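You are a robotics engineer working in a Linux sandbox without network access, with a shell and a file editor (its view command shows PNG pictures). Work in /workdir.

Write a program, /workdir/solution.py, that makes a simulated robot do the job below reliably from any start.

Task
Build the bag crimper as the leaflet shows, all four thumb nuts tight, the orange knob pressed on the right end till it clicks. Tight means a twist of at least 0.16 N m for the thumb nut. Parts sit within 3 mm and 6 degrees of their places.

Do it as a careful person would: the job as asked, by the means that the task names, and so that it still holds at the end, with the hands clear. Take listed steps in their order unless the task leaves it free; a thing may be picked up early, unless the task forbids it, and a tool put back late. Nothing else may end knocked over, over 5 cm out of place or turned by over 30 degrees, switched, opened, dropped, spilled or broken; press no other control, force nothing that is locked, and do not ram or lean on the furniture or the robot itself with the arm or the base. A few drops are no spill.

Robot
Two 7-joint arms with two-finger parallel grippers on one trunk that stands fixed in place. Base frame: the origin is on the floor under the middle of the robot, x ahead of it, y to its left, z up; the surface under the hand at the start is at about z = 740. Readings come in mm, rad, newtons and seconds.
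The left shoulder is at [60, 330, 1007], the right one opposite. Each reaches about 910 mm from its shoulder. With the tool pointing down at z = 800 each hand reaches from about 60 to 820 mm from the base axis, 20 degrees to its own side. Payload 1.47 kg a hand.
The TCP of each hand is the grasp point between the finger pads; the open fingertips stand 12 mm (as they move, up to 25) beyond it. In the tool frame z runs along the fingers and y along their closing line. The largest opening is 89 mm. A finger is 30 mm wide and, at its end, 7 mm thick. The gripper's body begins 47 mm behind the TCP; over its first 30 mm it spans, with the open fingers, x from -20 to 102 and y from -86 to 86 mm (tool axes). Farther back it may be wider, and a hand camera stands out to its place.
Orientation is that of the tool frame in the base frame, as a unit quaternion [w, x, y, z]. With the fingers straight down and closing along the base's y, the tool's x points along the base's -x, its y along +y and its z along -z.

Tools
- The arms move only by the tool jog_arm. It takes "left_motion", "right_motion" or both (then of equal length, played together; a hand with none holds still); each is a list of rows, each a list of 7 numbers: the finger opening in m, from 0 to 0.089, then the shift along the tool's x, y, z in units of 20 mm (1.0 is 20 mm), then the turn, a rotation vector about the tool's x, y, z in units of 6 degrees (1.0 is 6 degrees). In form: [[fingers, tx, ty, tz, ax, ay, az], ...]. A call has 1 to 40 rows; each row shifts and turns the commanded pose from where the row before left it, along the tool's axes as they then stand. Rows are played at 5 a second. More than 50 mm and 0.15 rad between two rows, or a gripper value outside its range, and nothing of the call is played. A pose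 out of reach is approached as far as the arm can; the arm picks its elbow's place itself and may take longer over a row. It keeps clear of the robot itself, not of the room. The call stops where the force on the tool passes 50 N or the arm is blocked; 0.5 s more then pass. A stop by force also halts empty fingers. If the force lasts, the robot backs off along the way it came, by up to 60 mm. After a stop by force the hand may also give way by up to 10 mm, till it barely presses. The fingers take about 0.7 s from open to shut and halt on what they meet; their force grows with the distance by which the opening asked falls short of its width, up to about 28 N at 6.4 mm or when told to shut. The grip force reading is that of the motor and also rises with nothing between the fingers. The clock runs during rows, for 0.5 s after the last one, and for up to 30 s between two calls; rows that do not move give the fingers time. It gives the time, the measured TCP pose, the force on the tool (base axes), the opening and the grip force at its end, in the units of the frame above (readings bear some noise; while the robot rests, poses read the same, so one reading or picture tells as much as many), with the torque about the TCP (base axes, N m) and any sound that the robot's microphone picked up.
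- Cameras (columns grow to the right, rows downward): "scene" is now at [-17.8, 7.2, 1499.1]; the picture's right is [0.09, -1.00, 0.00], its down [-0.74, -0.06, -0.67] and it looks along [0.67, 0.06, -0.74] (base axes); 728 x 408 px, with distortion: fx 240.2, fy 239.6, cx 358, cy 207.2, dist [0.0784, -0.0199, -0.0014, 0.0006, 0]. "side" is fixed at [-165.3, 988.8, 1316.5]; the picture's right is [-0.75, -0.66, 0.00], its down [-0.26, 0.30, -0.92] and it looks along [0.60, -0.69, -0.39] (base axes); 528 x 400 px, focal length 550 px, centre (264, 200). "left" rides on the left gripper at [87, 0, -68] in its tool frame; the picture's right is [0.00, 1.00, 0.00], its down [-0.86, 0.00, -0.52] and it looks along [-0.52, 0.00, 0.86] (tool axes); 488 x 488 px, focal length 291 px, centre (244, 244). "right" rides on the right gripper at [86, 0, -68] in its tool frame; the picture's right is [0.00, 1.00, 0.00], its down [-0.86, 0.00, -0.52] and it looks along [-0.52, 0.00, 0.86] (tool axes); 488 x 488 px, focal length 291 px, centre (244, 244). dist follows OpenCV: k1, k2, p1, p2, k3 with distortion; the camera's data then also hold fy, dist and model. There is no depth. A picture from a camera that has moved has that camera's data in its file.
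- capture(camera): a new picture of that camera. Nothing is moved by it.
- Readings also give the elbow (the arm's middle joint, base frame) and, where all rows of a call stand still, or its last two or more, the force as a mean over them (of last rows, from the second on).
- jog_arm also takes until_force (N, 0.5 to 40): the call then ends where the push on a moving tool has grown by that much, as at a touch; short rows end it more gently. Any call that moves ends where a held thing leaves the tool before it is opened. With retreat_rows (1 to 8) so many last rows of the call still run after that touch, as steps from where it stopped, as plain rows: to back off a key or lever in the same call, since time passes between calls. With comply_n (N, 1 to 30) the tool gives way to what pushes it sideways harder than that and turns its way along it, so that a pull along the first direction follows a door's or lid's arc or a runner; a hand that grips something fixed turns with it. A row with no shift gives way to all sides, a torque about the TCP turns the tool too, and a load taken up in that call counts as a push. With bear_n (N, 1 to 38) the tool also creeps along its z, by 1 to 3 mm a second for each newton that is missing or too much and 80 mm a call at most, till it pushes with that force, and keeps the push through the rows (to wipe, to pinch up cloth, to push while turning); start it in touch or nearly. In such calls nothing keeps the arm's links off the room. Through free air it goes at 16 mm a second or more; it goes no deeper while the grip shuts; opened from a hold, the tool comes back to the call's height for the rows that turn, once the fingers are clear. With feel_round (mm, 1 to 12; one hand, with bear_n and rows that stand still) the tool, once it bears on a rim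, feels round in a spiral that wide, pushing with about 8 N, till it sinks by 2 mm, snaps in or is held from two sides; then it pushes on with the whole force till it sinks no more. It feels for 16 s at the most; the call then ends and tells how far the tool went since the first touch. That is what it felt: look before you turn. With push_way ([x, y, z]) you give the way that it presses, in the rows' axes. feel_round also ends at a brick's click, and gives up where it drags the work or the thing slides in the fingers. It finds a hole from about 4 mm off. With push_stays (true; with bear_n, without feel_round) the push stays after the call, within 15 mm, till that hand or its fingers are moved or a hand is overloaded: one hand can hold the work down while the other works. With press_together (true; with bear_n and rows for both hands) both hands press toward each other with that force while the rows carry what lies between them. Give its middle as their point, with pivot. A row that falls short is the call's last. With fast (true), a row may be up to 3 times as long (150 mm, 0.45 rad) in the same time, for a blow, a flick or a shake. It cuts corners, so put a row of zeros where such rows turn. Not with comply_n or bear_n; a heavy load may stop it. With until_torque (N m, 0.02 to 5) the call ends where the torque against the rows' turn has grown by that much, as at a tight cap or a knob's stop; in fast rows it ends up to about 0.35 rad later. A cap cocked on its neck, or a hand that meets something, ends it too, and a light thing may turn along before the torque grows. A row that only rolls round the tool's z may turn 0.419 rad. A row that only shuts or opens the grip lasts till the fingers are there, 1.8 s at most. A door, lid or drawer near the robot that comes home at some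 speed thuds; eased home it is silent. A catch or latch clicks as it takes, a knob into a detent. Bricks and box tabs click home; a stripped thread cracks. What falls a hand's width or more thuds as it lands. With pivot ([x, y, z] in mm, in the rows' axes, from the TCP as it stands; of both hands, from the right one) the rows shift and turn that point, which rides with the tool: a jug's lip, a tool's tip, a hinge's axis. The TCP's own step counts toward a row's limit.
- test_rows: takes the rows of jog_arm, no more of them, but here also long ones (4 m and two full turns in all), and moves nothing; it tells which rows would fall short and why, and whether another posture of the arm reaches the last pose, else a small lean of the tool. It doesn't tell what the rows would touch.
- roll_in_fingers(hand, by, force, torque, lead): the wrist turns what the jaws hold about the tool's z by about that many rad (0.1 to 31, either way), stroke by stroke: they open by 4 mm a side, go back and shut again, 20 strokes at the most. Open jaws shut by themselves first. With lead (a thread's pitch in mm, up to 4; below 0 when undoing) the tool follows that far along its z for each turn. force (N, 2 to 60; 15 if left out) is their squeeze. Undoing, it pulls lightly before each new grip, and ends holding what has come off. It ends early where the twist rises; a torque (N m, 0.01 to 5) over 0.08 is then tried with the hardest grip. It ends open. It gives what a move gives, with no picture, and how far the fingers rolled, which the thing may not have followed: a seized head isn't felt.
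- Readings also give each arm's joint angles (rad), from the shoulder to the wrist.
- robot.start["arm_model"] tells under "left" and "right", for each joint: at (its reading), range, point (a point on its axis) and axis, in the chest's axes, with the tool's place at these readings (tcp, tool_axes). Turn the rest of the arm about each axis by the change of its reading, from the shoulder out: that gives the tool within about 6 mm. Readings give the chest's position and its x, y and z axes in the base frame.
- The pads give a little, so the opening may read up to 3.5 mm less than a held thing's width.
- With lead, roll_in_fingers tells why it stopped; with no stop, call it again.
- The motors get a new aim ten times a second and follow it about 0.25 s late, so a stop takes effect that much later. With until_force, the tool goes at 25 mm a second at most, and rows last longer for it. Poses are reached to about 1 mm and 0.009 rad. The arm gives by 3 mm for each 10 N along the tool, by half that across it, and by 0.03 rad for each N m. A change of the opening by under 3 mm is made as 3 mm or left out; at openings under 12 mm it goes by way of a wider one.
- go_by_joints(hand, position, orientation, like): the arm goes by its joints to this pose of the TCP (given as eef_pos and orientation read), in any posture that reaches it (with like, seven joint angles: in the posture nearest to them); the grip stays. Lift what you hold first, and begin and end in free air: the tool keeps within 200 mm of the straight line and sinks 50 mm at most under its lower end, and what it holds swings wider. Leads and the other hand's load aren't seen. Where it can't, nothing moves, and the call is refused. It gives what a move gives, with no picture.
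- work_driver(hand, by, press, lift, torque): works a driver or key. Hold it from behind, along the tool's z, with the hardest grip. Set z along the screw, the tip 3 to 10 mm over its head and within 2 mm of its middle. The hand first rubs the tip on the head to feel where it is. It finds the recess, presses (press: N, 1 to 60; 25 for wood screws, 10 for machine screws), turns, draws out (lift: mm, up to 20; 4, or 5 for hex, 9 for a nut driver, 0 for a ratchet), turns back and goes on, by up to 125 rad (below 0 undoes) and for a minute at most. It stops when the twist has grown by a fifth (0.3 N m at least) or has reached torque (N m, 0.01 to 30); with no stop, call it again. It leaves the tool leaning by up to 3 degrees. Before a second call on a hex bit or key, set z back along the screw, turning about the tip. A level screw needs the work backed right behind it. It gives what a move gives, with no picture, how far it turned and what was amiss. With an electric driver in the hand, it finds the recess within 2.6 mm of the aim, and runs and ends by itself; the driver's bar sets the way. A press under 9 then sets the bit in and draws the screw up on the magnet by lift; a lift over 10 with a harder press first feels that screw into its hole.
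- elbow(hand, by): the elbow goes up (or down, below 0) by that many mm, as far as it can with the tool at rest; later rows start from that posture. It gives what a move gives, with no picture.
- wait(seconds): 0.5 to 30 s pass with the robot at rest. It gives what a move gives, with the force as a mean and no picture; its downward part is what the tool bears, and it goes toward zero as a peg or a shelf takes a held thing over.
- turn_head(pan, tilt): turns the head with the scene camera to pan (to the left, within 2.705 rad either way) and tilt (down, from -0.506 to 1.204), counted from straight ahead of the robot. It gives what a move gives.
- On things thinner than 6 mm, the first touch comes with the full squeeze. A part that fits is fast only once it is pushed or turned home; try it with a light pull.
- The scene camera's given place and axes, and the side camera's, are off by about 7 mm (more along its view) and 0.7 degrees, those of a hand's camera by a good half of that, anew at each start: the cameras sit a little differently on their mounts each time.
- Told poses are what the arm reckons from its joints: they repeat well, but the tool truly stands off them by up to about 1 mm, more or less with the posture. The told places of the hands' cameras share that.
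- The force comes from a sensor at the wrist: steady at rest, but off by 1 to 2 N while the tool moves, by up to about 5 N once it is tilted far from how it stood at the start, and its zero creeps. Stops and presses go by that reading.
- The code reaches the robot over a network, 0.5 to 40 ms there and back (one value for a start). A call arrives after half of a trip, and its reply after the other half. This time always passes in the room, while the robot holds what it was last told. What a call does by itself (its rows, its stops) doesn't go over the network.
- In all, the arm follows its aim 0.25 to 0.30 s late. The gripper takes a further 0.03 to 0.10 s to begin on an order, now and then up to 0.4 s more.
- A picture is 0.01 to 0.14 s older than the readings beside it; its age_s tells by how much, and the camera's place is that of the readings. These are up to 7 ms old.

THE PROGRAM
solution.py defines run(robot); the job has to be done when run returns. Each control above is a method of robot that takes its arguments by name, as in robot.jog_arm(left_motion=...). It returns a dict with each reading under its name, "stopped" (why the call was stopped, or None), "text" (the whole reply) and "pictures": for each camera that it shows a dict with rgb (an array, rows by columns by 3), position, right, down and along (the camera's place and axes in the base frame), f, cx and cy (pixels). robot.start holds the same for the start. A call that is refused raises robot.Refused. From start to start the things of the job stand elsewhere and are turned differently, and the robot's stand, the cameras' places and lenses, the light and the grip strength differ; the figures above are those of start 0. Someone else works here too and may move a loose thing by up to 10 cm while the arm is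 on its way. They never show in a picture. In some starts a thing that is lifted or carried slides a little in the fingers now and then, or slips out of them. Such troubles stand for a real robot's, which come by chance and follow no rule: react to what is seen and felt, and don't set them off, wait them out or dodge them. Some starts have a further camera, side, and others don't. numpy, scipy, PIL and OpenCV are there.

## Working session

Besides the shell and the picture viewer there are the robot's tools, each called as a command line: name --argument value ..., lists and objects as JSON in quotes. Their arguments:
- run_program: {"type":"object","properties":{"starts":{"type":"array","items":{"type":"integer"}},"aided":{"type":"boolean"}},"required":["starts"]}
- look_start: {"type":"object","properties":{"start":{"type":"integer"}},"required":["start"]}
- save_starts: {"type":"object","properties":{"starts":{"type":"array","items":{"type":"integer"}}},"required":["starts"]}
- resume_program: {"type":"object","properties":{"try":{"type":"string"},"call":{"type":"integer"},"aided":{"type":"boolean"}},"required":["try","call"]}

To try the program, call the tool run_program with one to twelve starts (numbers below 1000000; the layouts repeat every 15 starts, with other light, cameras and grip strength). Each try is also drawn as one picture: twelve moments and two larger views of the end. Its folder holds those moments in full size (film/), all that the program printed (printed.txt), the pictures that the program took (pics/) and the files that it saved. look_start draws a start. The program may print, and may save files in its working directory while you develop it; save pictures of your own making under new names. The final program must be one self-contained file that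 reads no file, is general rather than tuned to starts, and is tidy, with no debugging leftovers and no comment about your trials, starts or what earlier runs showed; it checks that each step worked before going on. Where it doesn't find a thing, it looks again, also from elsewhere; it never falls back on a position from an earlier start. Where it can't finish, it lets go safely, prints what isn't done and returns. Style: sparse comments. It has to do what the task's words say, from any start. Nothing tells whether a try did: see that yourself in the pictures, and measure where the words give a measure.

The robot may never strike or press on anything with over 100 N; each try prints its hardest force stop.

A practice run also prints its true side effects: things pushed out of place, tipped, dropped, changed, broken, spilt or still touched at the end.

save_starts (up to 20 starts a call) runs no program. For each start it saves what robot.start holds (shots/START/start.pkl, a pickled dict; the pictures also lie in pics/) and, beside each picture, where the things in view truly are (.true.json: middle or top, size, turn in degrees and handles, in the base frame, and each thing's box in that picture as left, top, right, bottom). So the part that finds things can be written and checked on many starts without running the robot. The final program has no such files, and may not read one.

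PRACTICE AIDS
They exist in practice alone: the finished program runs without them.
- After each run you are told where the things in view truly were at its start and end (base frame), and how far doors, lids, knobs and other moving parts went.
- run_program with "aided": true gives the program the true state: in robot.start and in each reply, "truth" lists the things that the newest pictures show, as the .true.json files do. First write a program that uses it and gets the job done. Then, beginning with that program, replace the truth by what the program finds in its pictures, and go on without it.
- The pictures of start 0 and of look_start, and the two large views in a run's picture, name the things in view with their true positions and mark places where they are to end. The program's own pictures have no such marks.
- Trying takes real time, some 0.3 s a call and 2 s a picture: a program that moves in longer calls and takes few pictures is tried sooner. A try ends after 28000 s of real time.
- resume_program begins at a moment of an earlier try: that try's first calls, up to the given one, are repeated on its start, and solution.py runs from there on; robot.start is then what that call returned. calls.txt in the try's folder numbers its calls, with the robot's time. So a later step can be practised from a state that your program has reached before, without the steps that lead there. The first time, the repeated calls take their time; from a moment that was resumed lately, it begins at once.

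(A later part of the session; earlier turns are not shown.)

```bash
cd /workdir && ls && ls dev src runs | head -80 && wc -l src/*.py && cat build.py && cat dev/x6.py
```

```text
build.py
data
dev
pics
runs
shots
solution.py
src
start0
tools_sheet.py
dev:
ba.py
ba0.pkl
ba1.pkl
ba2.pkl
ba2.py
ba3.py
col.py
ed.py
env.py
fing.py
fing2.py
hook.py
kin.py
lib0.py
logs.py
mkdata.py
mont.py
rec.py
replay.py
t1.py
t10.py
t11.py
t2.py
t3.py
t4.py
t5.py
t6.py
t7.py
t8.py
t9.py
tb.py
tc.py
tv.py
tv1.py
tv2.py
vis0.py
x1.py
x2.py
x3.py
x4.py
x5.py
x6.py

runs:
002_start0
003_start0
004_start0
005_start9
006_start14
006_start7
007_start14
008_start14
009_start14
009_start9
010_start9
011_start0
011_start13
011_start3
011_start9
012_start0
012_start1
012_start13
012_start2
012_start3
012_start5

src:
s1_geom.py
s2_vision.py
s3_arm.py
s4_plan.py
s5_job.py
  282 src/s1_geom.py
  288 src/s2_vision.py
  128 src/s3_arm.py
  134 src/s4_plan.py
  639 src/s5_job.py
 1471 total
import glob, sys, re
def source(dev=True, resume=None, extra=None):
    s = ''.join(open(f).read() for f in sorted(glob.glob('/workdir/src/s*.py')))
    if not dev:
        return ''.join(l for l in s.splitlines(True) if not l.rstrip().endswith('#DEV'))
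    if extra: s += open(extra).read()
    return s + f'\nRESUME = {resume!r}\n' + open('/workdir/dev/hook.py').read()
if __name__ == '__main__':
    a = sys.argv[1:]
    extra = next((x for x in a if x.endswith('.py')), None); a = [x for x in a if x != extra]
    s = source(False) if a == ['final'] else source(True, ('/workdir/runs/' + a[0], int(a[1])) if a else None, extra)
    compile(s, 'solution.py', 'exec'); open('/workdir/solution.py', 'w').write(s); print(len(s.splitlines()), 'lines')
SLOTS[:]=[s for s in SLOTS if s.kind is not NUT or s.pose[0,3]>0 and s.pose[1,3]>0]
```

```bash
cd /workdir && cat src/s1_geom.py src/s3_arm.py
```

```text
"""Builds the bag crimper from its leaflet. Lengths are in mm, poses are 4x4 matrices in the base frame."""
import itertools
from collections import namedtuple

import cv2
import numpy as np
from scipy.spatial.transform import Rotation

inv, norm = np.linalg.inv, np.linalg.norm
TABLE = 740.0


class Trouble(Exception):
    pass


# ---------------------------------------------------------------- geometry

def frame(p=(0, 0, 0), R=None):
    T = np.eye(4)
    T[:3, 3] = p
    if R is not None:
        T[:3, :3] = R
    return T


def shift(x=0, y=0, z=0):
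    return frame((x, y, z))


def turn(axis, degrees):
    return frame(R=cv2.Rodrigues(np.radians(degrees) * np.eye(3)['xyz'.index(axis)])[0])


def nudge(x):
    return frame(x[:3], cv2.Rodrigues(np.radians(np.asarray(x[3:], float)))[0])


def apply(T, points):
    return np.asarray(points) @ T[:3, :3].T + T[:3, 3]


def rotation_between(A, B):
    return np.degrees(Rotation.from_matrix(B[:3, :3] @ A[:3, :3].T).as_rotvec())


def heading(T):
    return np.degrees(np.arctan2(T[1, 0], T[0, 0]))


def wrap(degrees, period=360):
    return (degrees + period / 2) % period - period / 2


def spread(half, step):
    n = max(1, round(2 * half / step))
    return ((np.arange(n) + 0.5) / n * 2 - 1) * half


class Solid:
    """A box, or a cylinder along `axis`; with `cut` it is a hole.

    `fillet` rounds a box's upright edges or a cylinder's rims."""

    def __init__(self, centre, size, axis=None, cut=False, fillet=0):
        self.centre, self.half = np.array(centre, float), np.array(size, float) / 2
        self.axis, self.cut, self.fillet = axis, cut, fillet
        self.corners = self.centre + self.half * np.array(list(itertools.product((-1, 1), repeat=3)))
        if axis is None:
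            self.lines = self._box_edges()
        else:
            self.across = [(axis + 1) % 3, (axis + 2) % 3]
            self.radius = self.half[self.across[0]]
            self.lines = self._rims(0 if fillet else max(20, round(self.radius * 3)))
            self.corners = self._rims(16)[0]
            if cut:
                self.lines = self._with_sides(np.arange(4) * np.pi / 2)

    def _box_edges(self):
        points, tangents = [], []
        for a in range(2 if self.fillet else 3):
            along = np.outer(spread(self.half[a] - self.fillet - 1, 2 + self.half[a] / 30), np.eye(3)[a])
            for corner in self.corners[self.corners[:, a] < self.centre[a]]:
                points.append(corner + self.half[a] * np.eye(3)[a] + along)
                tangents.append(np.tile(np.eye(3)[a], (len(along), 1)))
        return np.vstack(points), np.vstack(tangents)

    def _rims(self, n):
        t = np.linspace(0, 2 * np.pi, n, endpoint=False)
        ring, axes = np.c_[np.cos(t), np.sin(t)], np.eye(3)[self.across]
        end = self.half[self.axis] * np.eye(3)[self.axis]
        points = self.centre + self.radius * ring @ axes
        return np.vstack([points - end, points + end]), np.tile(ring[:, ::-1] * (-1, 1) @ axes, (2, 1))

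    def _with_sides(self, angles):
        axis = np.eye(3)[self.axis]
        along = np.outer(spread(self.half[self.axis] - 1, 2 + min(self.half[self.axis] / 30, 1)), axis)
        sides = self.centre + self.radius * np.c_[np.cos(angles), np.sin(angles)] @ np.eye(3)[self.across]
        return (np.vstack([self.lines[0], *(sides[:, None] + along)]),
                np.vstack([self.lines[1], np.tile(axis, (len(angles) * len(along), 1))]))

    def edges(self, eye):
        if self.axis is None or self.cut:
            return self.lines
        d = (eye - self.centre)[self.across]
        return self._with_sides(np.arctan2(d[1], d[0]) + np.array([-1, 1]) * np.arccos(min(1, self.radius / norm(d))))

    def distance(self, points):
        d = np.abs(points - self.centre)
        if self.axis is None:
            d = d - self.half
        else:
            d = np.c_[d[:, self.axis] - self.half[self.axis], norm(d[:, self.across], axis=1) - self.radius]
        return norm(np.maximum(d, 0), axis=1) + np.minimum(d.max(1), 0)

    def hides(self, points, eye, margin):
        start, way = points - self.centre, eye - points + 1e-7
        a, b = (-self.half - margin - start) / way, (self.half + margin - start) / way
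        enter, leave = np.minimum(a, b).max(1), np.maximum(a, b).min(1)
        if self.axis is not None:
            start, way = start[:, self.across], way[:, self.across]
            a, b = (way * way).sum(1), (way * start).sum(1)
            root = np.sqrt(np.maximum(b * b - a * ((start * start).sum(1) - (self.radius + margin) ** 2), 0))
            enter, leave = np.maximum(enter, (-b - root) / a), np.minimum(leave, (root - b) / a)
        return (enter < leave) & (leave > 0) & (enter < 1)

    def skin(self, step):
        grids = [np.linspace(-1, 1, int(np.ceil(2 * h / step)) + 1) for h in self.half]
        points = np.stack(np.meshgrid(*grids), -1).reshape(-1, 3)
        points = points[np.abs(points).max(1) == 1]
        if self.axis is not None:
            points[:, self.across] /= np.maximum(norm(points[:, self.across], axis=1), 1)[:, None]
        return self.centre + points * self.half


def box(x, y, z, at=(0, 0, 0), fillet=0):
    return Solid(at, (x, y, z), fillet=fillet)


def drum(diameter, length, at=(0, 0, 0), axis=2, cut=False, fillet=0):
    size = [diameter] * 3
    size[axis] = length
    return Solid(at, size, axis, cut, fillet)


def span(x0, x1, y0, y1, z0, z1):
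    return box(x1 - x0, abs(y1 - y0), z1 - z0, ((x0 + x1) / 2, (y0 + y1) / 2, (z0 + z1) / 2))


class Shape:
    def __init__(self, solids):
        self.solids = solids
        self.body = [s for s in solids if not s.cut]
        self.corners = np.vstack([s.corners for s in self.body])
        self.reach = norm(self.corners, axis=1).max()

    def distance(self, points):
        return np.min([s.distance(points) for s in self.body], 0)

    def hides(self, points, eye, margin):
        return np.any([s.hides(points, eye, margin) for s in self.body], 0)

    def outline(self, eye):
        """Points and tangents of the edges that an eye at this place sees."""
        points, tangents = [], []
        for solid in self.solids:
            P, T = solid.edges(eye)
            keep = np.abs(self.distance(P)) < 0.1 if solid.cut else np.ones(len(P), bool)
            for other in self.solids:
                if other is not solid and (other.cut or not solid.cut):
                    keep &= other.distance(P) > 0.1
            points.append(P[keep])
            tangents.append(T[keep])
        points, tangents = np.vstack(points), np.vstack(tangents)
        seen = ~self.hides(points, eye, -0.15)
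        return points[seen], tangents[seen]


# ---------------------------------------------------------------- the kit

UPRIGHT, FLIPPED, ON_SIDE, ON_END = np.eye(4), turn('x', 180), turn('x', 90), turn('y', 90)
HALF_TURNS = [np.eye(4), turn('z', 180)]
ROW_Y, PLATE_TOP, STUD_TOP, PIN_TOP = 22, 18, 140, 30
STUDS = [(x, ROW_Y + y) for x in (-85, 85) for y in (28, -28)]


class Kind(Shape):
    """A sort of part: its shape, the ways it can lie on the table, and the turns that leave it unchanged."""

    def __init__(self, name, colour, count, solids, rests=(UPRIGHT,), alike=HALF_TURNS, spin=None):
        super().__init__(solids)
        self.name, self.colour, self.count, self.alike, self.spin = name, colour, count, alike, spin
        self.rests = [shift(z=-apply(R, self.corners)[:, 2].min()) @ R for R in rests]
        self.skin = np.vstack([s.skin(6) for s in self.body])
        self.half = self.body[0].half

    def headings(self, rest, step):
        """The turns about the vertical that give different poses of a part lying this way."""
        if self.spin is not None and abs(rest[2, self.spin]) > 0.9:
            return [0]
        halved = any(np.allclose(turn('z', 180) @ rest, rest @ A, atol=0.01) for A in self.alike)
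        return np.arange(0, 180 if halved else 360, step)


class Thing:
    def __init__(self, kind, pose, width=None):
        self.kind, self.pose, self.width = kind, pose, width

    @property
    def at(self):
        return self.pose[:3, 3]

    def distance(self, points):
        return self.kind.distance(apply(inv(self.pose), points))

    def hides(self, points, eye, margin):
        back = inv(self.pose)
        return self.kind.hides(apply(back, points), apply(back, eye), margin)


def bearing(height, grooves):
    return ([box(76, 18, height)] + [drum(9.2, height, (x, 0, 0), cut=True) for x in (-28, 28)]
            + [drum(11, 18, (0, 0, side * height / 2), axis=1, cut=True) for side in grooves])


def roller(long_end):
    return [drum(29.5, 145, axis=0, fillet=2), drum(26, 147.6, axis=0), drum(9, long_end + 98, ((long_end - 98) / 2, 0, 0), axis=0)]


ANY_REST = (UPRIGHT, ON_SIDE, ON_END, FLIPPED)
ANY_WAY = HALF_TURNS + [FLIPPED, turn('y', 180)]
BASE = Kind('base', 'teal', 1, [box(219.5, 149.5, 15.3, (0, 0, 10.35), fillet=10)]
            + [drum(7.8, STUD_TOP - 18.5, (x, y, STUD_TOP / 2 + 8.75)) for x, y in STUDS]
            + [drum(6, PIN_TOP - 18, (x, -22, PIN_TOP / 2 + 9)) for x in (-45, 45)], alike=[UPRIGHT])
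BASE.rests = [UPRIGHT]
LOWER = Kind('lower bearing', 'black', 2, bearing(30, [1]), ANY_REST)
DOUBLE = Kind('double bearing', 'gold', 2, bearing(30, [1, -1]), (UPRIGHT, ON_SIDE, ON_END), ANY_WAY)
COVER = Kind('bearing cover', 'blue', 2, bearing(18, [-1]), ANY_REST)
DRIVE = Kind('long axle roller', 'steel', 1, roller(122), alike=[UPRIGHT], spin=0)
PINK = Kind('pink roller', 'pink', 1, roller(98), spin=0)
FEED = Kind('feed block', 'wood', 1, [box(140, 40, 44)] + [drum(7.2, 14, (x, 0, -15), cut=True) for x in (-45, 45)],
            (UPRIGHT, ON_END, ON_SIDE, FLIPPED))
SLEEVE = Kind('spring sleeve', 'red', 4, [drum(17.7, 19.5), drum(9.8, 19.5, cut=True)], (UPRIGHT, ON_SIDE),
              [UPRIGHT, FLIPPED], spin=2)
BRIDGE = Kind('bridge', 'teal', 1, [box(170, 28, 14)] + [box(24, 80, 14, (x, 0, 0), fillet=9) for x in (-85, 85)]
              + [drum(9.2, 14, (x, y - ROW_Y, 0), cut=True) for x, y in STUDS], alike=ANY_WAY)
NUT = Kind('thumb nut', 'steel', 4, [drum(27, 11), drum(13.2, 5, (0, 0, -8)), drum(9, 16, (0, 0, -2.5), cut=True)],
           (UPRIGHT, ON_SIDE, FLIPPED), [UPRIGHT], spin=2)
KNOB = Kind('knob', 'orange', 1, [drum(40.4, 23.5), drum(9, 14, (0, 0, -4.75), cut=True)], (UPRIGHT, ON_SIDE, FLIPPED),
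            [UPRIGHT], spin=2)
for kind in (DRIVE, PINK):
    kind.rests.insert(0, shift(z=24))
LONG_END = Shape([drum(9, 20, (112, 0, 0), axis=0)])
KINDS = [BASE, BRIDGE, PINK, DRIVE, FEED, KNOB, DOUBLE, COVER, LOWER, SLEEVE, NUT]


# ---------------------------------------------------------------- the hand

OPEN = 89
DOWN = turn('y', 180)
MOUNT = shift(86.4, 0, -68.2) @ turn('y', -31.09) @ turn('z', 90)
PALM = [span(-27, 27, -50, 50, -77, -47), span(-32, 32, -50, 50, -110, -77), span(-38, 38, -48, 48, -150, -110),
        span(-42, 42, -42, 42, -260, -150), span(-58, -30, -17, 17, -120, -79)]
CAMERA = [span(74, 108, -15, 15, -100, -64), span(35, 80, -6, 6, -125, -88)]
HANDS = {}


def fingertip(opening):
    return np.sqrt(55 ** 2 - (opening / 2 - 9) ** 2) - 30


def hand_shape(opening):
    """What hides things from the hand's camera, and the points of the whole hand for clearance checks."""
    opening = round(opening)
    if opening not in HANDS:
        y, z = opening / 2, fingertip(opening)
        fingers = [span(-x, x, side * y0, side * y1, z - z0, z - z1) for side in (-1, 1) for x, y0, y1, z0, z1 in (
            (15.5, y, y + 7, 10, 0), (15.5, y, y + 12.5, 40, 10), (15.5, y, y + 20, 52, 40),
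            (15.5, y, y + 32, 66, 46), (9, y + 10, min(y + 53, 87), 85, 58))]
        skin = [s.skin(6) for s in fingers] + [s.skin(9) for s in PALM[:1] + CAMERA] + [s.skin(14) for s in PALM[1:]]
        HANDS[opening] = Shape(fingers + PALM[:1]), np.vstack(skin)
    return HANDS[opening]


# ---------------------------------------------------------------- an arm

class Arm:
    """`pose` is where the tool was measured, `aim` where it was sent, `load` the held part in the tool's frame."""

    def __init__(self, robot, name):
        self.robot, self.name, self.side = robot, name, 1 if name == 'left' else -1
        model = robot.start['arm_model'][name]
        chest = frame(robot.start['chest position'], np.transpose(robot.start['chest axes']))
        self.zero, self.limits = np.array(model['at']), np.transpose(model['range']) + [[0.12], [-0.12]]
        self.limits[0, 3] = 0.45
        self.points, self.axes = apply(chest, model['point']), np.array(model['axis']) @ chest[:3, :3].T
        self.tcp = chest @ frame(model['tcp'], Rotation.from_matrix(np.transpose(model['tool_axes'])).as_matrix())
        self.shoulder = self.points[1]
        self.mount, self.bias, self.load, self.asked, self.busy = MOUNT, np.zeros(3), None, OPEN, False
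        self.read(robot.start, True)

    def forward(self, q):
        T, points, axes = np.eye(4), [], []
        for point, axis, angle in zip(self.points, self.axes, q - self.zero):
            points.append(T[:3, :3] @ point + T[:3, 3])
            axes.append(T[:3, :3] @ axis)
            R = cv2.Rodrigues(axis * angle)[0]
            T = T @ frame(point - R @ point, R)
        return T @ self.tcp, np.array(points), np.array(axes)

    def solve(self, pose):
        """Joint angles for a pose of the tool with the elbow up, or None."""
        if norm(apply(pose, (0, 0, -217)) - self.shoulder) > 735:
            return None
        d, (low, high) = pose[:3, 3] - self.shoulder, self.limits
        for wrist in (0, 1.2, -1.2):
            q = np.array([-self.side * np.arctan2(d[1], d[0]), 0.2, 0, 1.3, wrist, 1.1, 0])
            tool, _, axes = self.forward(q)
            M = tool[:3, :3].T @ pose[:3, :3]
            q[6] = np.arctan2(M[1, 0] - M[0, 1], M[0, 0] + M[1, 1]) * np.sign(axes[6] @ tool[:3, 2])
            for i in range(45):
                tool, points, axes = self.forward(q)
                error = np.r_[(pose - tool)[:3, 3] / 250, np.radians(rotation_between(tool, pose))]
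                if i > 20 and norm(error) < 0.002:
                    return q
                J = np.c_[np.cross(axes, tool[:3, 3] - points) / 250, axes].T
                ease = 0.5 * (np.clip(q, low + 0.3, high - 0.3) - q) - 0.15 * q * (0, 0, 1, 0, 0.3, 0, 0)
                ease *= i < 20
                step = ease + J.T @ np.linalg.solve(J @ J.T + 1e-3 * np.eye(6), error - J @ ease)
                q = np.clip(q + step / max(1, np.abs(step).max() / 0.35), low, high)
            if norm(error) > 0.3:
                break
        return None

    def links(self, q):
        joints = self.forward(q)[1]
        return np.vstack([np.linspace(joints[3], joints[5], 8), joints[6]])

    def read(self, reply, settle):
        def reading(what):
            return np.array(reply[f'{self.name}_{what}'], float)
        self.pose = frame(reading('eef_pos') + self.bias, Rotation.from_quat(np.roll(reading('orientation'), -1)).as_matrix())
        self.q, self.opening = reading('joint angles'), float(reading('opening'))
        self.force, self.torque, self.text = reading('contact_force'), reading('torque'), reply['text']
        if settle:
            self.aim = self.pose

    def call(self, tool, **arguments):
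        try:
            reply = getattr(self.robot, tool)(**arguments)
        except self.robot.Refused as why:
            raise Trouble(f'{tool} was refused: {why}') from None
        self.read(reply, True)
        stopped = reply['stopped']
        if self.load and ('left the tool' in (stopped or '') or self.opening < self.load.width - 6):
            name, self.load = self.load.kind.name, None
            print('   SLIP', tool, self.pose[:3, 3].round(), self.opening, stopped)  #DEV
            raise Trouble(f'the {name} slipped out')
        return stopped

    def play(self, rows, **options):
        return self.call('jog_arm', **{f'{self.name}_motion': np.array(rows, float).tolist()}, **options)

    def still(self, n):
        return [[self.asked / 1000, 0, 0, 0, 0, 0, 0]] * n

    def rows(self, start, target, step):
        way, spin = (target - start)[:3, 3], start[:3, :3].T @ rotation_between(start, target)
        n = int(max(norm(way) / step, norm(spin) / 6)) + 1
        return [[self.asked / 1000, *(way @ (start @ nudge([0, 0, 0, *spin * i / n]))[:3, :3] / n / 20), *spin / n / 6]
                for i in range(n)]

    def move(self, target, step=25, opening=None, via=None, **options):
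        """Moves straight to a pose by so many mm a row, after going slowly to `via`. Tells why it stopped short."""
        self.asked = self.asked if opening is None else opening
        rows = [] if via is None else self.rows(self.aim, via, min(step, 8))
        rows += self.rows(self.aim if via is None else via, target, step)
        for i in range(0, len(rows), 40):
            stopped = self.play(rows[i:i + 40], **options)
            if stopped:
                print('   stop', stopped[:70], self.force, (target - self.pose)[:3, 3].round(1))  #DEV
                return stopped
        self.aim = target
        return None

    def adjusted(self, target):
        """The aim that makes up for the amount by which the tool stands off its present one."""
        return target @ inv(self.pose) @ self.aim

    def grip(self, opening):
        aim, self.asked = self.aim, opening
        if not self.play(self.still(1)):
            self.aim = aim

    def swing(self, pose, q):
        x, y, z, w = Rotation.from_matrix(pose[:3, :3]).as_quat().tolist()
        stopped = self.call('go_by_joints', hand=self.name, position=(pose[:3, 3] - self.bias).tolist(),
                            orientation=[w, x, y, z], like=q.tolist())
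        if stopped:
            raise Trouble(f'the {self.name} arm was stopped: {stopped}')
        self.aim = pose

    def picture(self):
        return self.robot.capture(camera=self.name)['pictures'][self.name]

    def look(self):
        view = View(self.picture(), max(self.opening, 10), self.mount)
        self.bias = self.bias + 0.3 * (view.tool - self.pose)[:3, 3]
        self.pose = view.tool
        return view
```

```bash
cd /workdir && cat src/s2_vision.py src/s4_plan.py
```

```text
# ---------------------------------------------------------------- seeing

HUES = {'teal': (175, 22, 0.28), 'blue': (221, 20, 0.22), 'pink': (343, 13, 0.3), 'red': (5, 9, 0.5),
        'orange': (21, 7, 0.58), 'wood': (30, 6, 0.38), 'gold': (43, 9, 0.55)}
SURE, LIKELY = 0.8, 0.68
ON_TABLE = (30, 30, 0.05, 0.02, 0.02, 20)


class Match(namedtuple('Match', 'pose share count')):
    """A fitted pose, the share of its edge points that the pictures bear out, and their number."""

    @property
    def weight(self):
        return self.count * (self.share - 0.55) if self.share > 0.55 else self.share - 1


NO_MATCH = Match(None, 0, 0)


class View:
    """A picture of a hand's camera. `hiders` are the things that ride with that hand."""

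    def __init__(self, picture, opening, mount):
        self.image = picture['rgb'].astype(np.float32)
        self.f, self.centre = picture['f'], np.array([picture['cx'], picture['cy']]) - 0.5
        axes = Rotation.from_matrix(np.c_[picture['right'], picture['down'], picture['along']]).as_matrix()
        self.tool = frame(picture['position'], axes) @ inv(MOUNT)
        self.hiders = [Thing(hand_shape(opening)[0], self.tool)]
        self.place(self.tool @ mount)
        self.masks, self.slope_maps, self.finger_margin = None, {}, 2.5

    def place(self, pose):
        self.pose, self.back, self.eye = pose, inv(pose), pose[:3, 3]

    def project(self, points):
        P = apply(self.back, points)
        return P[..., :2] / np.maximum(P[..., 2:], 1) * self.f + self.centre

    def on_level(self, pixels, z):
        rays = np.c_[(np.atleast_2d(pixels) - self.centre) / self.f, np.ones(len(np.atleast_2d(pixels)))]
        rays = rays @ self.pose[:3, :3].T
        return self.eye + rays * (z - self.eye[2]) / np.minimum(rays[:, 2:], -1e-3)

    def sees(self, points, others=()):
        seen = (np.abs(self.project(points) - self.centre) < self.centre - 6).all(1)
        for thing in (*self.hiders, *others):
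            ways = points[seen] - self.eye
            if (norm(np.cross(ways, thing.at - self.eye), axis=1) < (thing.kind.reach + 3) * norm(ways, axis=1)).any():
                seen[seen] = ~thing.hides(points[seen], self.eye, self.finger_margin if thing is self.hiders[0] else 1)
        return seen

    def outline(self, shape, pose, others=()):
        """The visible edge points of a shape, their pixels, and the edges' normals in the picture."""
        points, tangents = shape.outline(apply(inv(pose), self.eye))
        points, tangents = apply(pose, points), tangents @ pose[:3, :3].T
        seen = self.sees(points, others)
        points, pixels = points[seen], self.project(points[seen])
        along = self.project(points + 0.1 * tangents[seen]) - pixels
        return points, pixels, along[:, ::-1] * (1, -1) / (norm(along, axis=1)[:, None] + 1e-9)

    def search(self, pixels, normals, radius):
        """How far along each normal the likeliest edge lies, and its contrast."""
        steps = np.arange(-radius - 1.5, radius + 1.6, 0.5)
        grid = (pixels[:, None, None] + steps[:, None, None] * normals[:, None, None]
                + np.array([[-1], [0], [1]]) * (normals[:, ::-1] * (1, -1))[:, None, None])
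        grid = grid.reshape(len(pixels), -1, 2).astype(np.float32)
        c = cv2.remap(self.image, grid, None, cv2.INTER_CUBIC).reshape(len(pixels), -1, 3, 3).mean(2)
        slope = norm(c[:, 4:] + c[:, 3:-1] - c[:, :-4] - c[:, 1:-3], axis=2) / 3
        steps, inner = steps[3:-3], slope[:, 1:-1]
        merit = ((inner >= slope[:, :-2]) & (inner > slope[:, 2:])) * np.sqrt(inner) * np.exp(-0.8 * (steps / radius) ** 2)
        best = merit.argmax(1)
        a, b, c = (slope[np.arange(len(pixels)), best + i] for i in range(3))
        found = merit.max(1) > 0
        return steps[best] + found * 0.25 * (a - c) / np.minimum(a - 2 * b + c, -1e-6), found * b

    def mask(self, colour):
        if self.masks is None:
            pixels = self.image[::4, ::4].reshape(-1, 3)
            table = np.median(pixels[pixels.sum(1) >= np.percentile(pixels.sum(1), 65)], 0)
            smooth = cv2.GaussianBlur(self.image, (0, 0), 0.8) / table * np.float32([1, 0.92, 0.8])
            h, s, v = cv2.split(cv2.cvtColor(smooth.astype(np.float32), cv2.COLOR_RGB2HSV))
            masks = {name: (np.abs(wrap(h - hue)) < width) & (s > least) & (v > 0.12)
                     for name, (hue, width, least) in HUES.items()}
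            masks['table'] = (np.abs(h - 36) < 16) & (s < 0.36) & (v > 0.68)
            masks['black'] = (v < 0.48) & (s < 0.36)
            rough = cv2.morphologyEx(v, cv2.MORPH_GRADIENT, np.ones((5, 5))) > 0.14
            clear = cv2.dilate(np.uint8(s > 0.42), np.ones((7, 7))) == 0
            masks['steel'] = (s < 0.42) & (cv2.morphologyEx(np.uint8(rough & clear), cv2.MORPH_CLOSE, np.ones((15, 15))) > 0)
            free = 1 - self.cover(self.hiders, 13)
            self.masks = {name: np.float32(m) * free for name, m in masks.items()}
        return self.masks[colour]

    def cover(self, things, grow):
        covered = np.zeros(self.image.shape[:2], np.uint8)
        for thing in things:
            for solid in thing.kind.body:
                corners = self.project(apply(thing.pose, solid.corners)).clip(-9999, 9999)
                cv2.fillConvexPoly(covered, cv2.convexHull(np.int32(corners)), 1)
        return cv2.dilate(covered, np.ones((grow, grow)))

    def slopes(self, level):
        """Edge strength in eight directions, on the picture shrunk `level` times."""
        if level not in self.slope_maps:
            small = cv2.resize(self.image, None, fx=1 / level, fy=1 / level, interpolation=cv2.INTER_AREA)
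            gx, gy = (cv2.Sobel(small, -1, *d) / 8 for d in ((1, 0), (0, 1)))
            whole = np.sqrt((gx ** 2 + gy ** 2).sum(2)) + 1e-3
            maps = [(norm(gx * np.cos(a) + gy * np.sin(a), axis=2) / whole) ** 4 * whole / (whole + 8)
                    for a in np.arange(8, dtype=np.float32) * np.float32(np.pi / 8)]
            self.slope_maps[level] = np.array([cv2.GaussianBlur(m, (0, 0), 0.9) for m in maps])
        return self.slope_maps[level]

    def coloured(self, kind, pose, others=(), colour=None):
        """For each visible bit of a part at this pose, whether the picture has the part's colour there."""
        points = apply(pose, kind.skin * 0.95)
        x, y = np.int32(np.round(self.project(points[self.sees(points, others)]))).T
        return self.mask(colour or kind.colour)[y, x]


def fit(shape, pose, views, sigma, radii=(4, 2.5, 1.5, 1.5), others=(), axes=None):
    """Moves a pose till the shape's edges lie on those in the pictures; `sigma` is its freedom along `axes`."""
    axes = frame(pose[:3, 3]) if axes is None else axes
    local, x, prior = inv(axes) @ pose, np.zeros(6), np.diag(1 / np.square(sigma))
    for radius in radii:
        rows, moved = [], axes @ shift(*x[:3])
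        for view in views:
            points, pixels, normals = view.outline(shape, pose, others)
            if len(points):
                offsets, contrast = view.search(pixels, normals, radius)
                pull = np.c_[normals * view.f, -(normals * (pixels - view.centre)).sum(1)]
                pull = pull / apply(view.back, points)[:, 2:] @ view.back[:3, :3] @ axes[:3, :3]
                rows.append(np.c_[pull, np.radians(np.cross(apply(inv(moved), points), pull)), offsets, contrast])
        if not rows:
            return Match(pose, 0, 0)
        rows = np.vstack(rows)
        J, offsets, weights, step = rows[:, :6], rows[:, 6], np.clip((rows[:, 7] - 3) / 20, 0, 1), np.zeros(6)
        for width in np.geomspace(radius, max(0.4, radius / 4), 6):
            W = J.T * weights / (1 + ((offsets - J @ step) / width) ** 2) ** 2
            step = np.linalg.solve(W @ J + prior, W @ offsets - prior @ x)
        x += step
        pose = axes @ nudge(x) @ local
    found = (np.abs(offsets - J @ step) < 0.9) & (rows[:, 7] > 4)
    return Match(pose, found.mean(), len(found))


class FingerEdges:
    """The sharp edges of the open fingers, and the way from each into the finger."""
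    LINES = [((-11, 44.35, 11), (11, 44.35, 11), (0, 0, -1)), ((-14.4, 44.35, 8), (-14.4, 44.35, -21), (1, 0, 0)),
             ((15.6, 47.3, 10.25), (15.6, 50.3, 10.25), (0, 0, -1)), ((15.6, 51.43, 10), (15.6, 51.43, 0), (0, -1, 0)),
             ((9.6, 56.81, -1), (9.6, 56.92, -17), (0, -1, 0)), ((-11.4, 47.3, -30.43), (-11.4, 50.3, -30.43), (0, 0, 1))]

    def __init__(self):
        rows = [np.array([p, np.subtract(b, a) / norm(np.subtract(b, a)), inward]) * (1, side, 1)
                for a, b, inward in self.LINES for side in (-1, 1)
                for p in np.linspace(a, b, 3 + int(norm(np.subtract(b, a)) / 2))]
        self.points, self.tangents, self.inward = np.swapaxes(rows, 0, 1)

    def outline(self, eye):
        return self.points, self.tangents


def calibrate(pictures):
    """Where a hand's camera truly sits, from pictures that show its open fingers."""
    edges, views = FingerEdges(), [View(p, OPEN, MOUNT) for p in pictures]
    shifts = np.array(list(itertools.product(range(-9, 10), range(-9, 10), range(-18, 19)))) @ MOUNT[:3, :3].T
    for view in views:
        view.place(MOUNT)
        view.hiders = []
    light = cv2.GaussianBlur(np.log(np.max([v.image.mean(2) for v in views], 0) + 20), (0, 0), 1)
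    outer, inner = (cv2.remap(light, np.float32(views[0].project(edges.points + side * edges.inward + shifts[:, None])),
                              None, cv2.INTER_LINEAR, borderMode=cv2.BORDER_REPLICATE) for side in (-1.2, 1.2))
    pose = frame(shifts[(outer - inner).clip(-1, 0.7).sum(1).argmax()])
    pose = fit(edges, pose, views, (9, 9, 9, 0.1, 0.1, 0.1), (4, 3, 2, 1.5, 1.5), axes=pose @ MOUNT).pose
    return inv(pose) @ MOUNT


def guesses(kind, view, pixel, rests, floor):
    """The best rough poses of a part lying near this pixel."""
    size = kind.reach * view.f / norm(view.on_level(pixel, floor)[0] - view.eye)
    level = max(1, round(size / 36))
    window = int(size / level * 0.85) + 4
    colour = cv2.resize(view.mask(kind.colour), None, fx=1 / level, fy=1 / level, interpolation=cv2.INTER_AREA)
    maps = np.concatenate([view.slopes(level), colour[None] * (0.1 if kind.colour == 'steel' else 0.3)])
    patches = np.lib.stride_tricks.sliding_window_view(
        np.pad(maps, ((0, 0), (window, window), (window, window))), (2 * window + 1,) * 2, (1, 2))
    skin, found = kind.skin[::len(kind.skin) // 50 + 1], []
    for rest in rests:
        z, ranked = floor + rest[2, 3], []
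        spot = frame((*view.on_level(pixel, z)[0, :2], floor))
        for yaw in kind.headings(rest, 8):
            pose = spot @ turn('z', yaw) @ rest
            _, pixels, normals = view.outline(kind, pose)
            if len(pixels) < 25:
                continue
            every = len(pixels) // 150 + 1
            bins = np.int32(np.round(np.arctan2(normals[:, 1], normals[:, 0]) * 8 / np.pi)) % 8
            score = 0
            for layer, at in ((bins[::every], pixels[::every]), (8, view.project(apply(pose, skin)))):
                x, y = np.int32((at + 0.5) / level).clip(0, len(colour) - 1).T
                score = score + patches[layer, y, x].mean(0)
            best = np.array(np.unravel_index(score.argmax(), score.shape))[::-1] - window
            ranked.append((score.max(), frame(view.on_level(pixel + best * level, z)[0], pose[:3, :3])))
        found += sorted(ranked, key=lambda r: -r[0])[:3]
    return [pose for _, pose in found], level


def judge(kind, pose, view, others, sigma=ON_TABLE, radii=(5, 3, 2, 1.5)):
    """Fits a part to one picture; the match counts only if enough of the part shows, in its colour."""
    match = fit(kind, pose, [view], sigma, radii, others)
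    colour = view.coloured(kind, match.pose, others)
    plausible = match.count >= 25 and len(colour) > 0.2 * len(kind.skin) and colour.mean() > 0.3
    return match if plausible else Match(match.pose, 0, 0)


def best_of(matches):
    return max(matches, key=lambda match: match.weight, default=NO_MATCH)


def locate(kind, view, pixel, rests, others, floor):
    poses, level = guesses(kind, view, np.array(pixel), rests, floor)
    return best_of(judge(kind, pose, view, others, radii=(2.5 * level + 1, 1.5 * level + 1, 2, 1.5)) for pose in poses)


def long_end_ahead(pose, views):
    """The pose of the long axle roller, turned end for end if the pictures show its long end behind."""
    ahead, behind = (fit(LONG_END, pose @ T, views, (1, 0.3, 0.3, 0.1, 0.1, 0.1), (2.5, 1.5)) for T in HALF_TURNS)
    print('   long end', round(ahead.share, 2), ahead.count, round(behind.share, 2), behind.count)  #DEV
    return pose @ HALF_TURNS[int((behind.share - 0.45) * behind.count > (ahead.share - 0.45) * ahead.count)]


def detect(kind, views, known, rests, within, wanted, floor=TABLE):
    """The parts of a kind that lie `within` some points' hull, besides the known things.

    Doubtful ones count only as far as they make up the number wanted."""
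    found, doubtful, border = [], [], cv2.convexHull(np.float32(within[:, :2]))

    def is_new(pose):
        return (cv2.pointPolygonTest(border, pose[:2, 3].tolist(), True) > 30
                and all(t.distance(pose[None, :3, 3])[0] > 3 for t in known + found))
    for view in views:
        sigma = min(kind.reach, 50) * 0.45 * view.f / (view.eye[2] - floor)
        area = cv2.convexHull(np.int32(view.project(within[apply(view.back, within)[:, 2] > 60])))
        mask = view.mask(kind.colour) * cv2.fillConvexPoly(np.zeros(view.image.shape[:2], np.uint8), area, 1)
        for _ in range(14):
            mask *= 1 - view.cover(known + found, 9)
            _, peak, _, pixel = cv2.minMaxLoc(cv2.GaussianBlur(mask, (0, 0), sigma))
            if peak < 0.25:
                break
            cv2.circle(mask, pixel, int(2.2 * sigma), 0, -1)
            if norm(view.on_level(pixel, floor)[0] - view.eye) < 600:
                match = locate(kind, view, pixel, rests, known + found, floor)
                if match.share > SURE and is_new(match.pose):
                    found.append(Thing(kind, match.pose))
                    print('   found', kind.name, match.pose[:3, 3].round(), round(heading(match.pose)), match.pose[2, :3].round(), round(match.share, 2))  #DEV
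                doubtful.append(match)
    for match in sorted(doubtful, key=lambda match: -match.share):
        if len(found) < wanted and match.share > LIKELY and is_new(match.pose):
            found.append(Thing(kind, match.pose))
            print('   maybe', kind.name, match.pose[:3, 3].round(), round(heading(match.pose)), match.pose[2, :3].round(), round(match.share, 2))  #DEV
    return found


def find_leaflet(a, b):
    """A block round the upright sheet that two pictures from nearby places show."""
    (keys_a, marks_a), (keys_b, marks_b) = (cv2.SIFT_create().detectAndCompute(np.uint8(v.image), None) for v in (a, b))
    pairs = [m for m, n in cv2.BFMatcher().knnMatch(marks_a, marks_b, 2) if m.distance < 0.85 * n.distance]
    pa, pb = np.array([keys_a[m.queryIdx].pt for m in pairs]), np.array([keys_b[m.trainIdx].pt for m in pairs])
    points = cv2.triangulatePoints(a.back[:3], b.back[:3], ((pa - a.centre) / a.f).T, ((pb - b.centre) / b.f).T)
    points = (points[:3] / points[3]).T
    points = points[(norm(a.project(points) - pa, axis=1) < 1.5) & (points[:, 2] > TABLE + 25)
                    & (norm(points - a.eye, axis=1) < 800)]
    best, random = [], np.random.default_rng(0)
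    for _ in range(300 if len(points) > 30 else 0):
        p, q, r = random.choice(points, 3, replace=False)
        normal = np.cross(q - p, r - p)
        if abs(normal[2]) < 0.6 * norm(normal):
            best = max(best, points[np.abs((points - p) @ normal) < 5 * norm(normal)], key=len)
    if len(best) < 30:
        return None
    normal = np.linalg.svd(best - best.mean(0))[2][2]
    normal *= np.sign(normal @ (best[0] - a.eye))
    across = np.cross((0, 0, 1), normal) / norm(normal[:2])
    pose = frame(best.mean(0), np.c_[normal, across, np.cross(normal, across)])
    side = np.sort(apply(inv(pose), best)[:, 1])
    foot = (TABLE - pose[2, 3]) / pose[2, 2]
    print('leaflet', len(best), len(points), pose[:3, 3].round(), normal.round(2), side[[0, 1, -2, -1]].round(), apply(inv(pose), best)[:, 2].max() - foot)  #DEV
    return Thing(Shape([span(-4, 200, side[1] - 35, side[-2] + 35, foot - 5, foot + 400)]), pose)


# ---------------------------------------------------------------- places and grips

class Slot:
    """A part's place on the base. It slides in by `depth` and may be let go up to `drop` short of it."""

    def __init__(self, kind, x, y, z, turned=UPRIGHT, depth=None, drop=0, tilt=0, lean=0):
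        self.kind, self.pose, self.tilt = kind, shift(x, y, z) @ turned, tilt
        self.depth = STUD_TOP - z + kind.rests[0][2, 3] if depth is None else depth
        foot = self.pose @ shift(z=2 - kind.half[2])
        self.drops = range(6 if lean else 0, drop + 1, 2)
        self.held = foot @ turn('x', lean) @ inv(foot) @ self.pose

    def holds(self, pose):
        """Whether a part with this pose on the base is home."""
        axes = [0, 1, 2] if self.kind.spin is None else [self.kind.spin]
        aligned = any(((self.pose @ A)[:3, axes] * pose[:3, axes]).sum(0).min() > 0.996 for A in self.kind.alike)
        return aligned and (np.abs((pose - self.pose)[:3, 3]) < (2, 2, 3)).all()

    def __str__(self):
        return f'{self.kind.name} at {self.pose[0, 3]:.0f}, {self.pose[1, 3]:.0f}'


def bearings(kind, z, drop):
    return [Slot(kind, x, ROW_Y, z, turn('z', 90), drop=drop) for x in (-85, 85)]


SLOTS = [*bearings(LOWER, 33, 50), Slot(DRIVE, 0, ROW_Y, 47, depth=15, tilt=16),
         *bearings(DOUBLE, 63, 20), Slot(PINK, 0, ROW_Y, 77, depth=15, tilt=16),
         *bearings(COVER, 87, 16), Slot(FEED, 0, -22, 40, depth=12, drop=8, tilt=9, lean=9),
         *[Slot(SLEEVE, x, y, 106, drop=8) for x, y in STUDS], Slot(BRIDGE, 0, ROW_Y, 123, drop=4),
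         *[Slot(NUT, x, y, 140.5) for x, y in STUDS], Slot(KNOB, 119.75, ROW_Y, 47, ON_END, depth=14, tilt=61)]
HANDOVER = np.array([340, 0, TABLE])
RACK = Shape([span(-62, 62, -55, 55, 0, 7)] + [span(x - 9, x + 9, -55, 55, 0, 21) for x in (-53, 53)])
CRUISE = TABLE + STUD_TOP + 45
PAD = 10


def pointing(yaw, tilt=0):
    """The tool turned down with its camera towards `yaw`; `tilt` leans the fingers that way too."""
    return turn('z', yaw + 180) @ turn('y', tilt) @ DOWN


def viewpoint(x, y, z, yaw, tilt):
    return shift(x, y, z) @ pointing(yaw, tilt) @ frame(-MOUNT[:3, 3])


def slant(tool):
    return np.degrees(np.arccos(np.clip(-tool[2, 2], -1, 1)))


def pinch(point, yaw, tilt, width, floor):
    """The tool's pose with the pads on a point, as near their middle as the floor allows."""
    corner = np.array([-15.5 * np.sign(tilt), 0, fingertip(width)])
    inward = np.array([0, 0, fingertip(width) - PAD]) - corner
    R = pointing(yaw, tilt)
    share = min(1, (point[2] - floor - 3) / (R[2, :3] @ inward))
    return frame(point) @ R @ frame(-corner - share * inward)


def grips(thing):
    """Ways to take a part as it lies: cost, pose of the tool and width between the pads."""
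    kind, pose = thing.kind, thing.pose
    floor = apply(pose, kind.corners)[:, 2].min()
    level = [i for i in range(3) if abs(pose[2, i]) < 0.6]
    for solid in kind.body if kind is BRIDGE else kind.body[:1]:
        standing = solid.axis is not None and solid.axis not in level
        if standing:
            sides = [(yaw, solid.centre, 2 * solid.radius) for yaw in range(0, 360, 15)]
        else:
            sides = [(np.degrees(np.arctan2(pose[1, along], pose[0, along])) + flip,
                      solid.centre + offset * np.eye(3)[along], 2 * solid.half[across])
                     for along, across in itertools.permutations(level, 2) if solid.half[across] < 40
                     for offset in (0, -10, 10, -20, 20, -32, 32) if abs(offset) < solid.half[along] - 7
                     for flip in (0, 180)]
        for yaw, centre, width in sides:
            point = apply(pose, centre)
            if solid.axis is None or standing:
                point[2] = max(point[2], apply(pose, solid.corners)[:, 2].max() - PAD)
            for tilt in (0, 15, -15, 30, -30, 45, -45, 60):
                cost = abs(tilt) / 15 + norm(centre) / 6 + 3 * (width > 60)
                yield cost, pinch(point, yaw, tilt, width, floor), width


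def symmetries(kind):
    spins = [np.eye(4)] if kind.spin is None else [turn('xyz'[kind.spin], a) for a in range(0, 360, 15)]
    return [A @ S for A in kind.alike for S in spins]


def raised(tool, opening, load=None):
    """The pose above this one from which the arm may swing over everything."""
    points = hand_shape(opening)[1] if load is None else np.vstack([hand_shape(opening)[1], apply(load.pose, load.kind.corners)])
    return shift(z=max(0, CRUISE - apply(tool, points)[:, 2].min())) @ tool


def awkwardness(arm, tool):
    d = tool[:3, 3] - arm.shoulder
    return abs(wrap(heading(tool) - np.degrees(np.arctan2(d[1], d[0])))) / 120 + norm(d[:2]) / 300


def turned(points, angles):
    c, s = np.cos(angles), np.sin(angles)
    return np.stack([c * points[..., 0] - s * points[..., 1], s * points[..., 0] + c * points[..., 1]], -1)


def drag(states, studs, ways):
    """The course (x, y, angle) that the base takes when a stud is pulled along a straight way."""
    course, step = [], ways / 8
    for _ in range(8):
        arm = turned(studs, states[:, 2])
        spin = (arm[:, 0] * step[:, 1] - arm[:, 1] * step[:, 0]) / (100 ** 2 + (arm ** 2).sum(1))
        states = states + np.c_[step - spin[:, None] * arm[:, ::-1] * (-1, 1), spin]
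        course.append(states)
    return np.stack(course, 1)


def off_bench(states, arms, slack=0):
    """How far the base is from where both hands reach its studs from above and the axle points sideways."""
    studs = states[:, None, :2] + turned(np.array(STUDS), states[:, 2:])
    far = np.max([norm(studs - arm.shoulder[:2], axis=2).max(1) for arm in arms], 0) - 660
    askew = np.abs(wrap(np.degrees(states[:, 2]) - 90, 180)) - 18
    return np.maximum(np.c_[far, 2 * askew, 430 - states[:, 0]] - slack, 0).sum(1)


def footprint(thing):
    points = apply(thing.pose, np.vstack([s.skin(14) for s in thing.kind.body]))
    return np.unique(np.round(points[points[:, 2] < TABLE + STUD_TOP, :2] / 6) * 6, axis=0)


def swept(course, points):
    """The distances of points on the table from the plate along a course of the base."""
    local = turned(points[None] - course[:, None, :2], -course[:, None, 2])
    return norm(np.maximum(np.abs(local) - BASE.half[:2], 0), axis=2)
```

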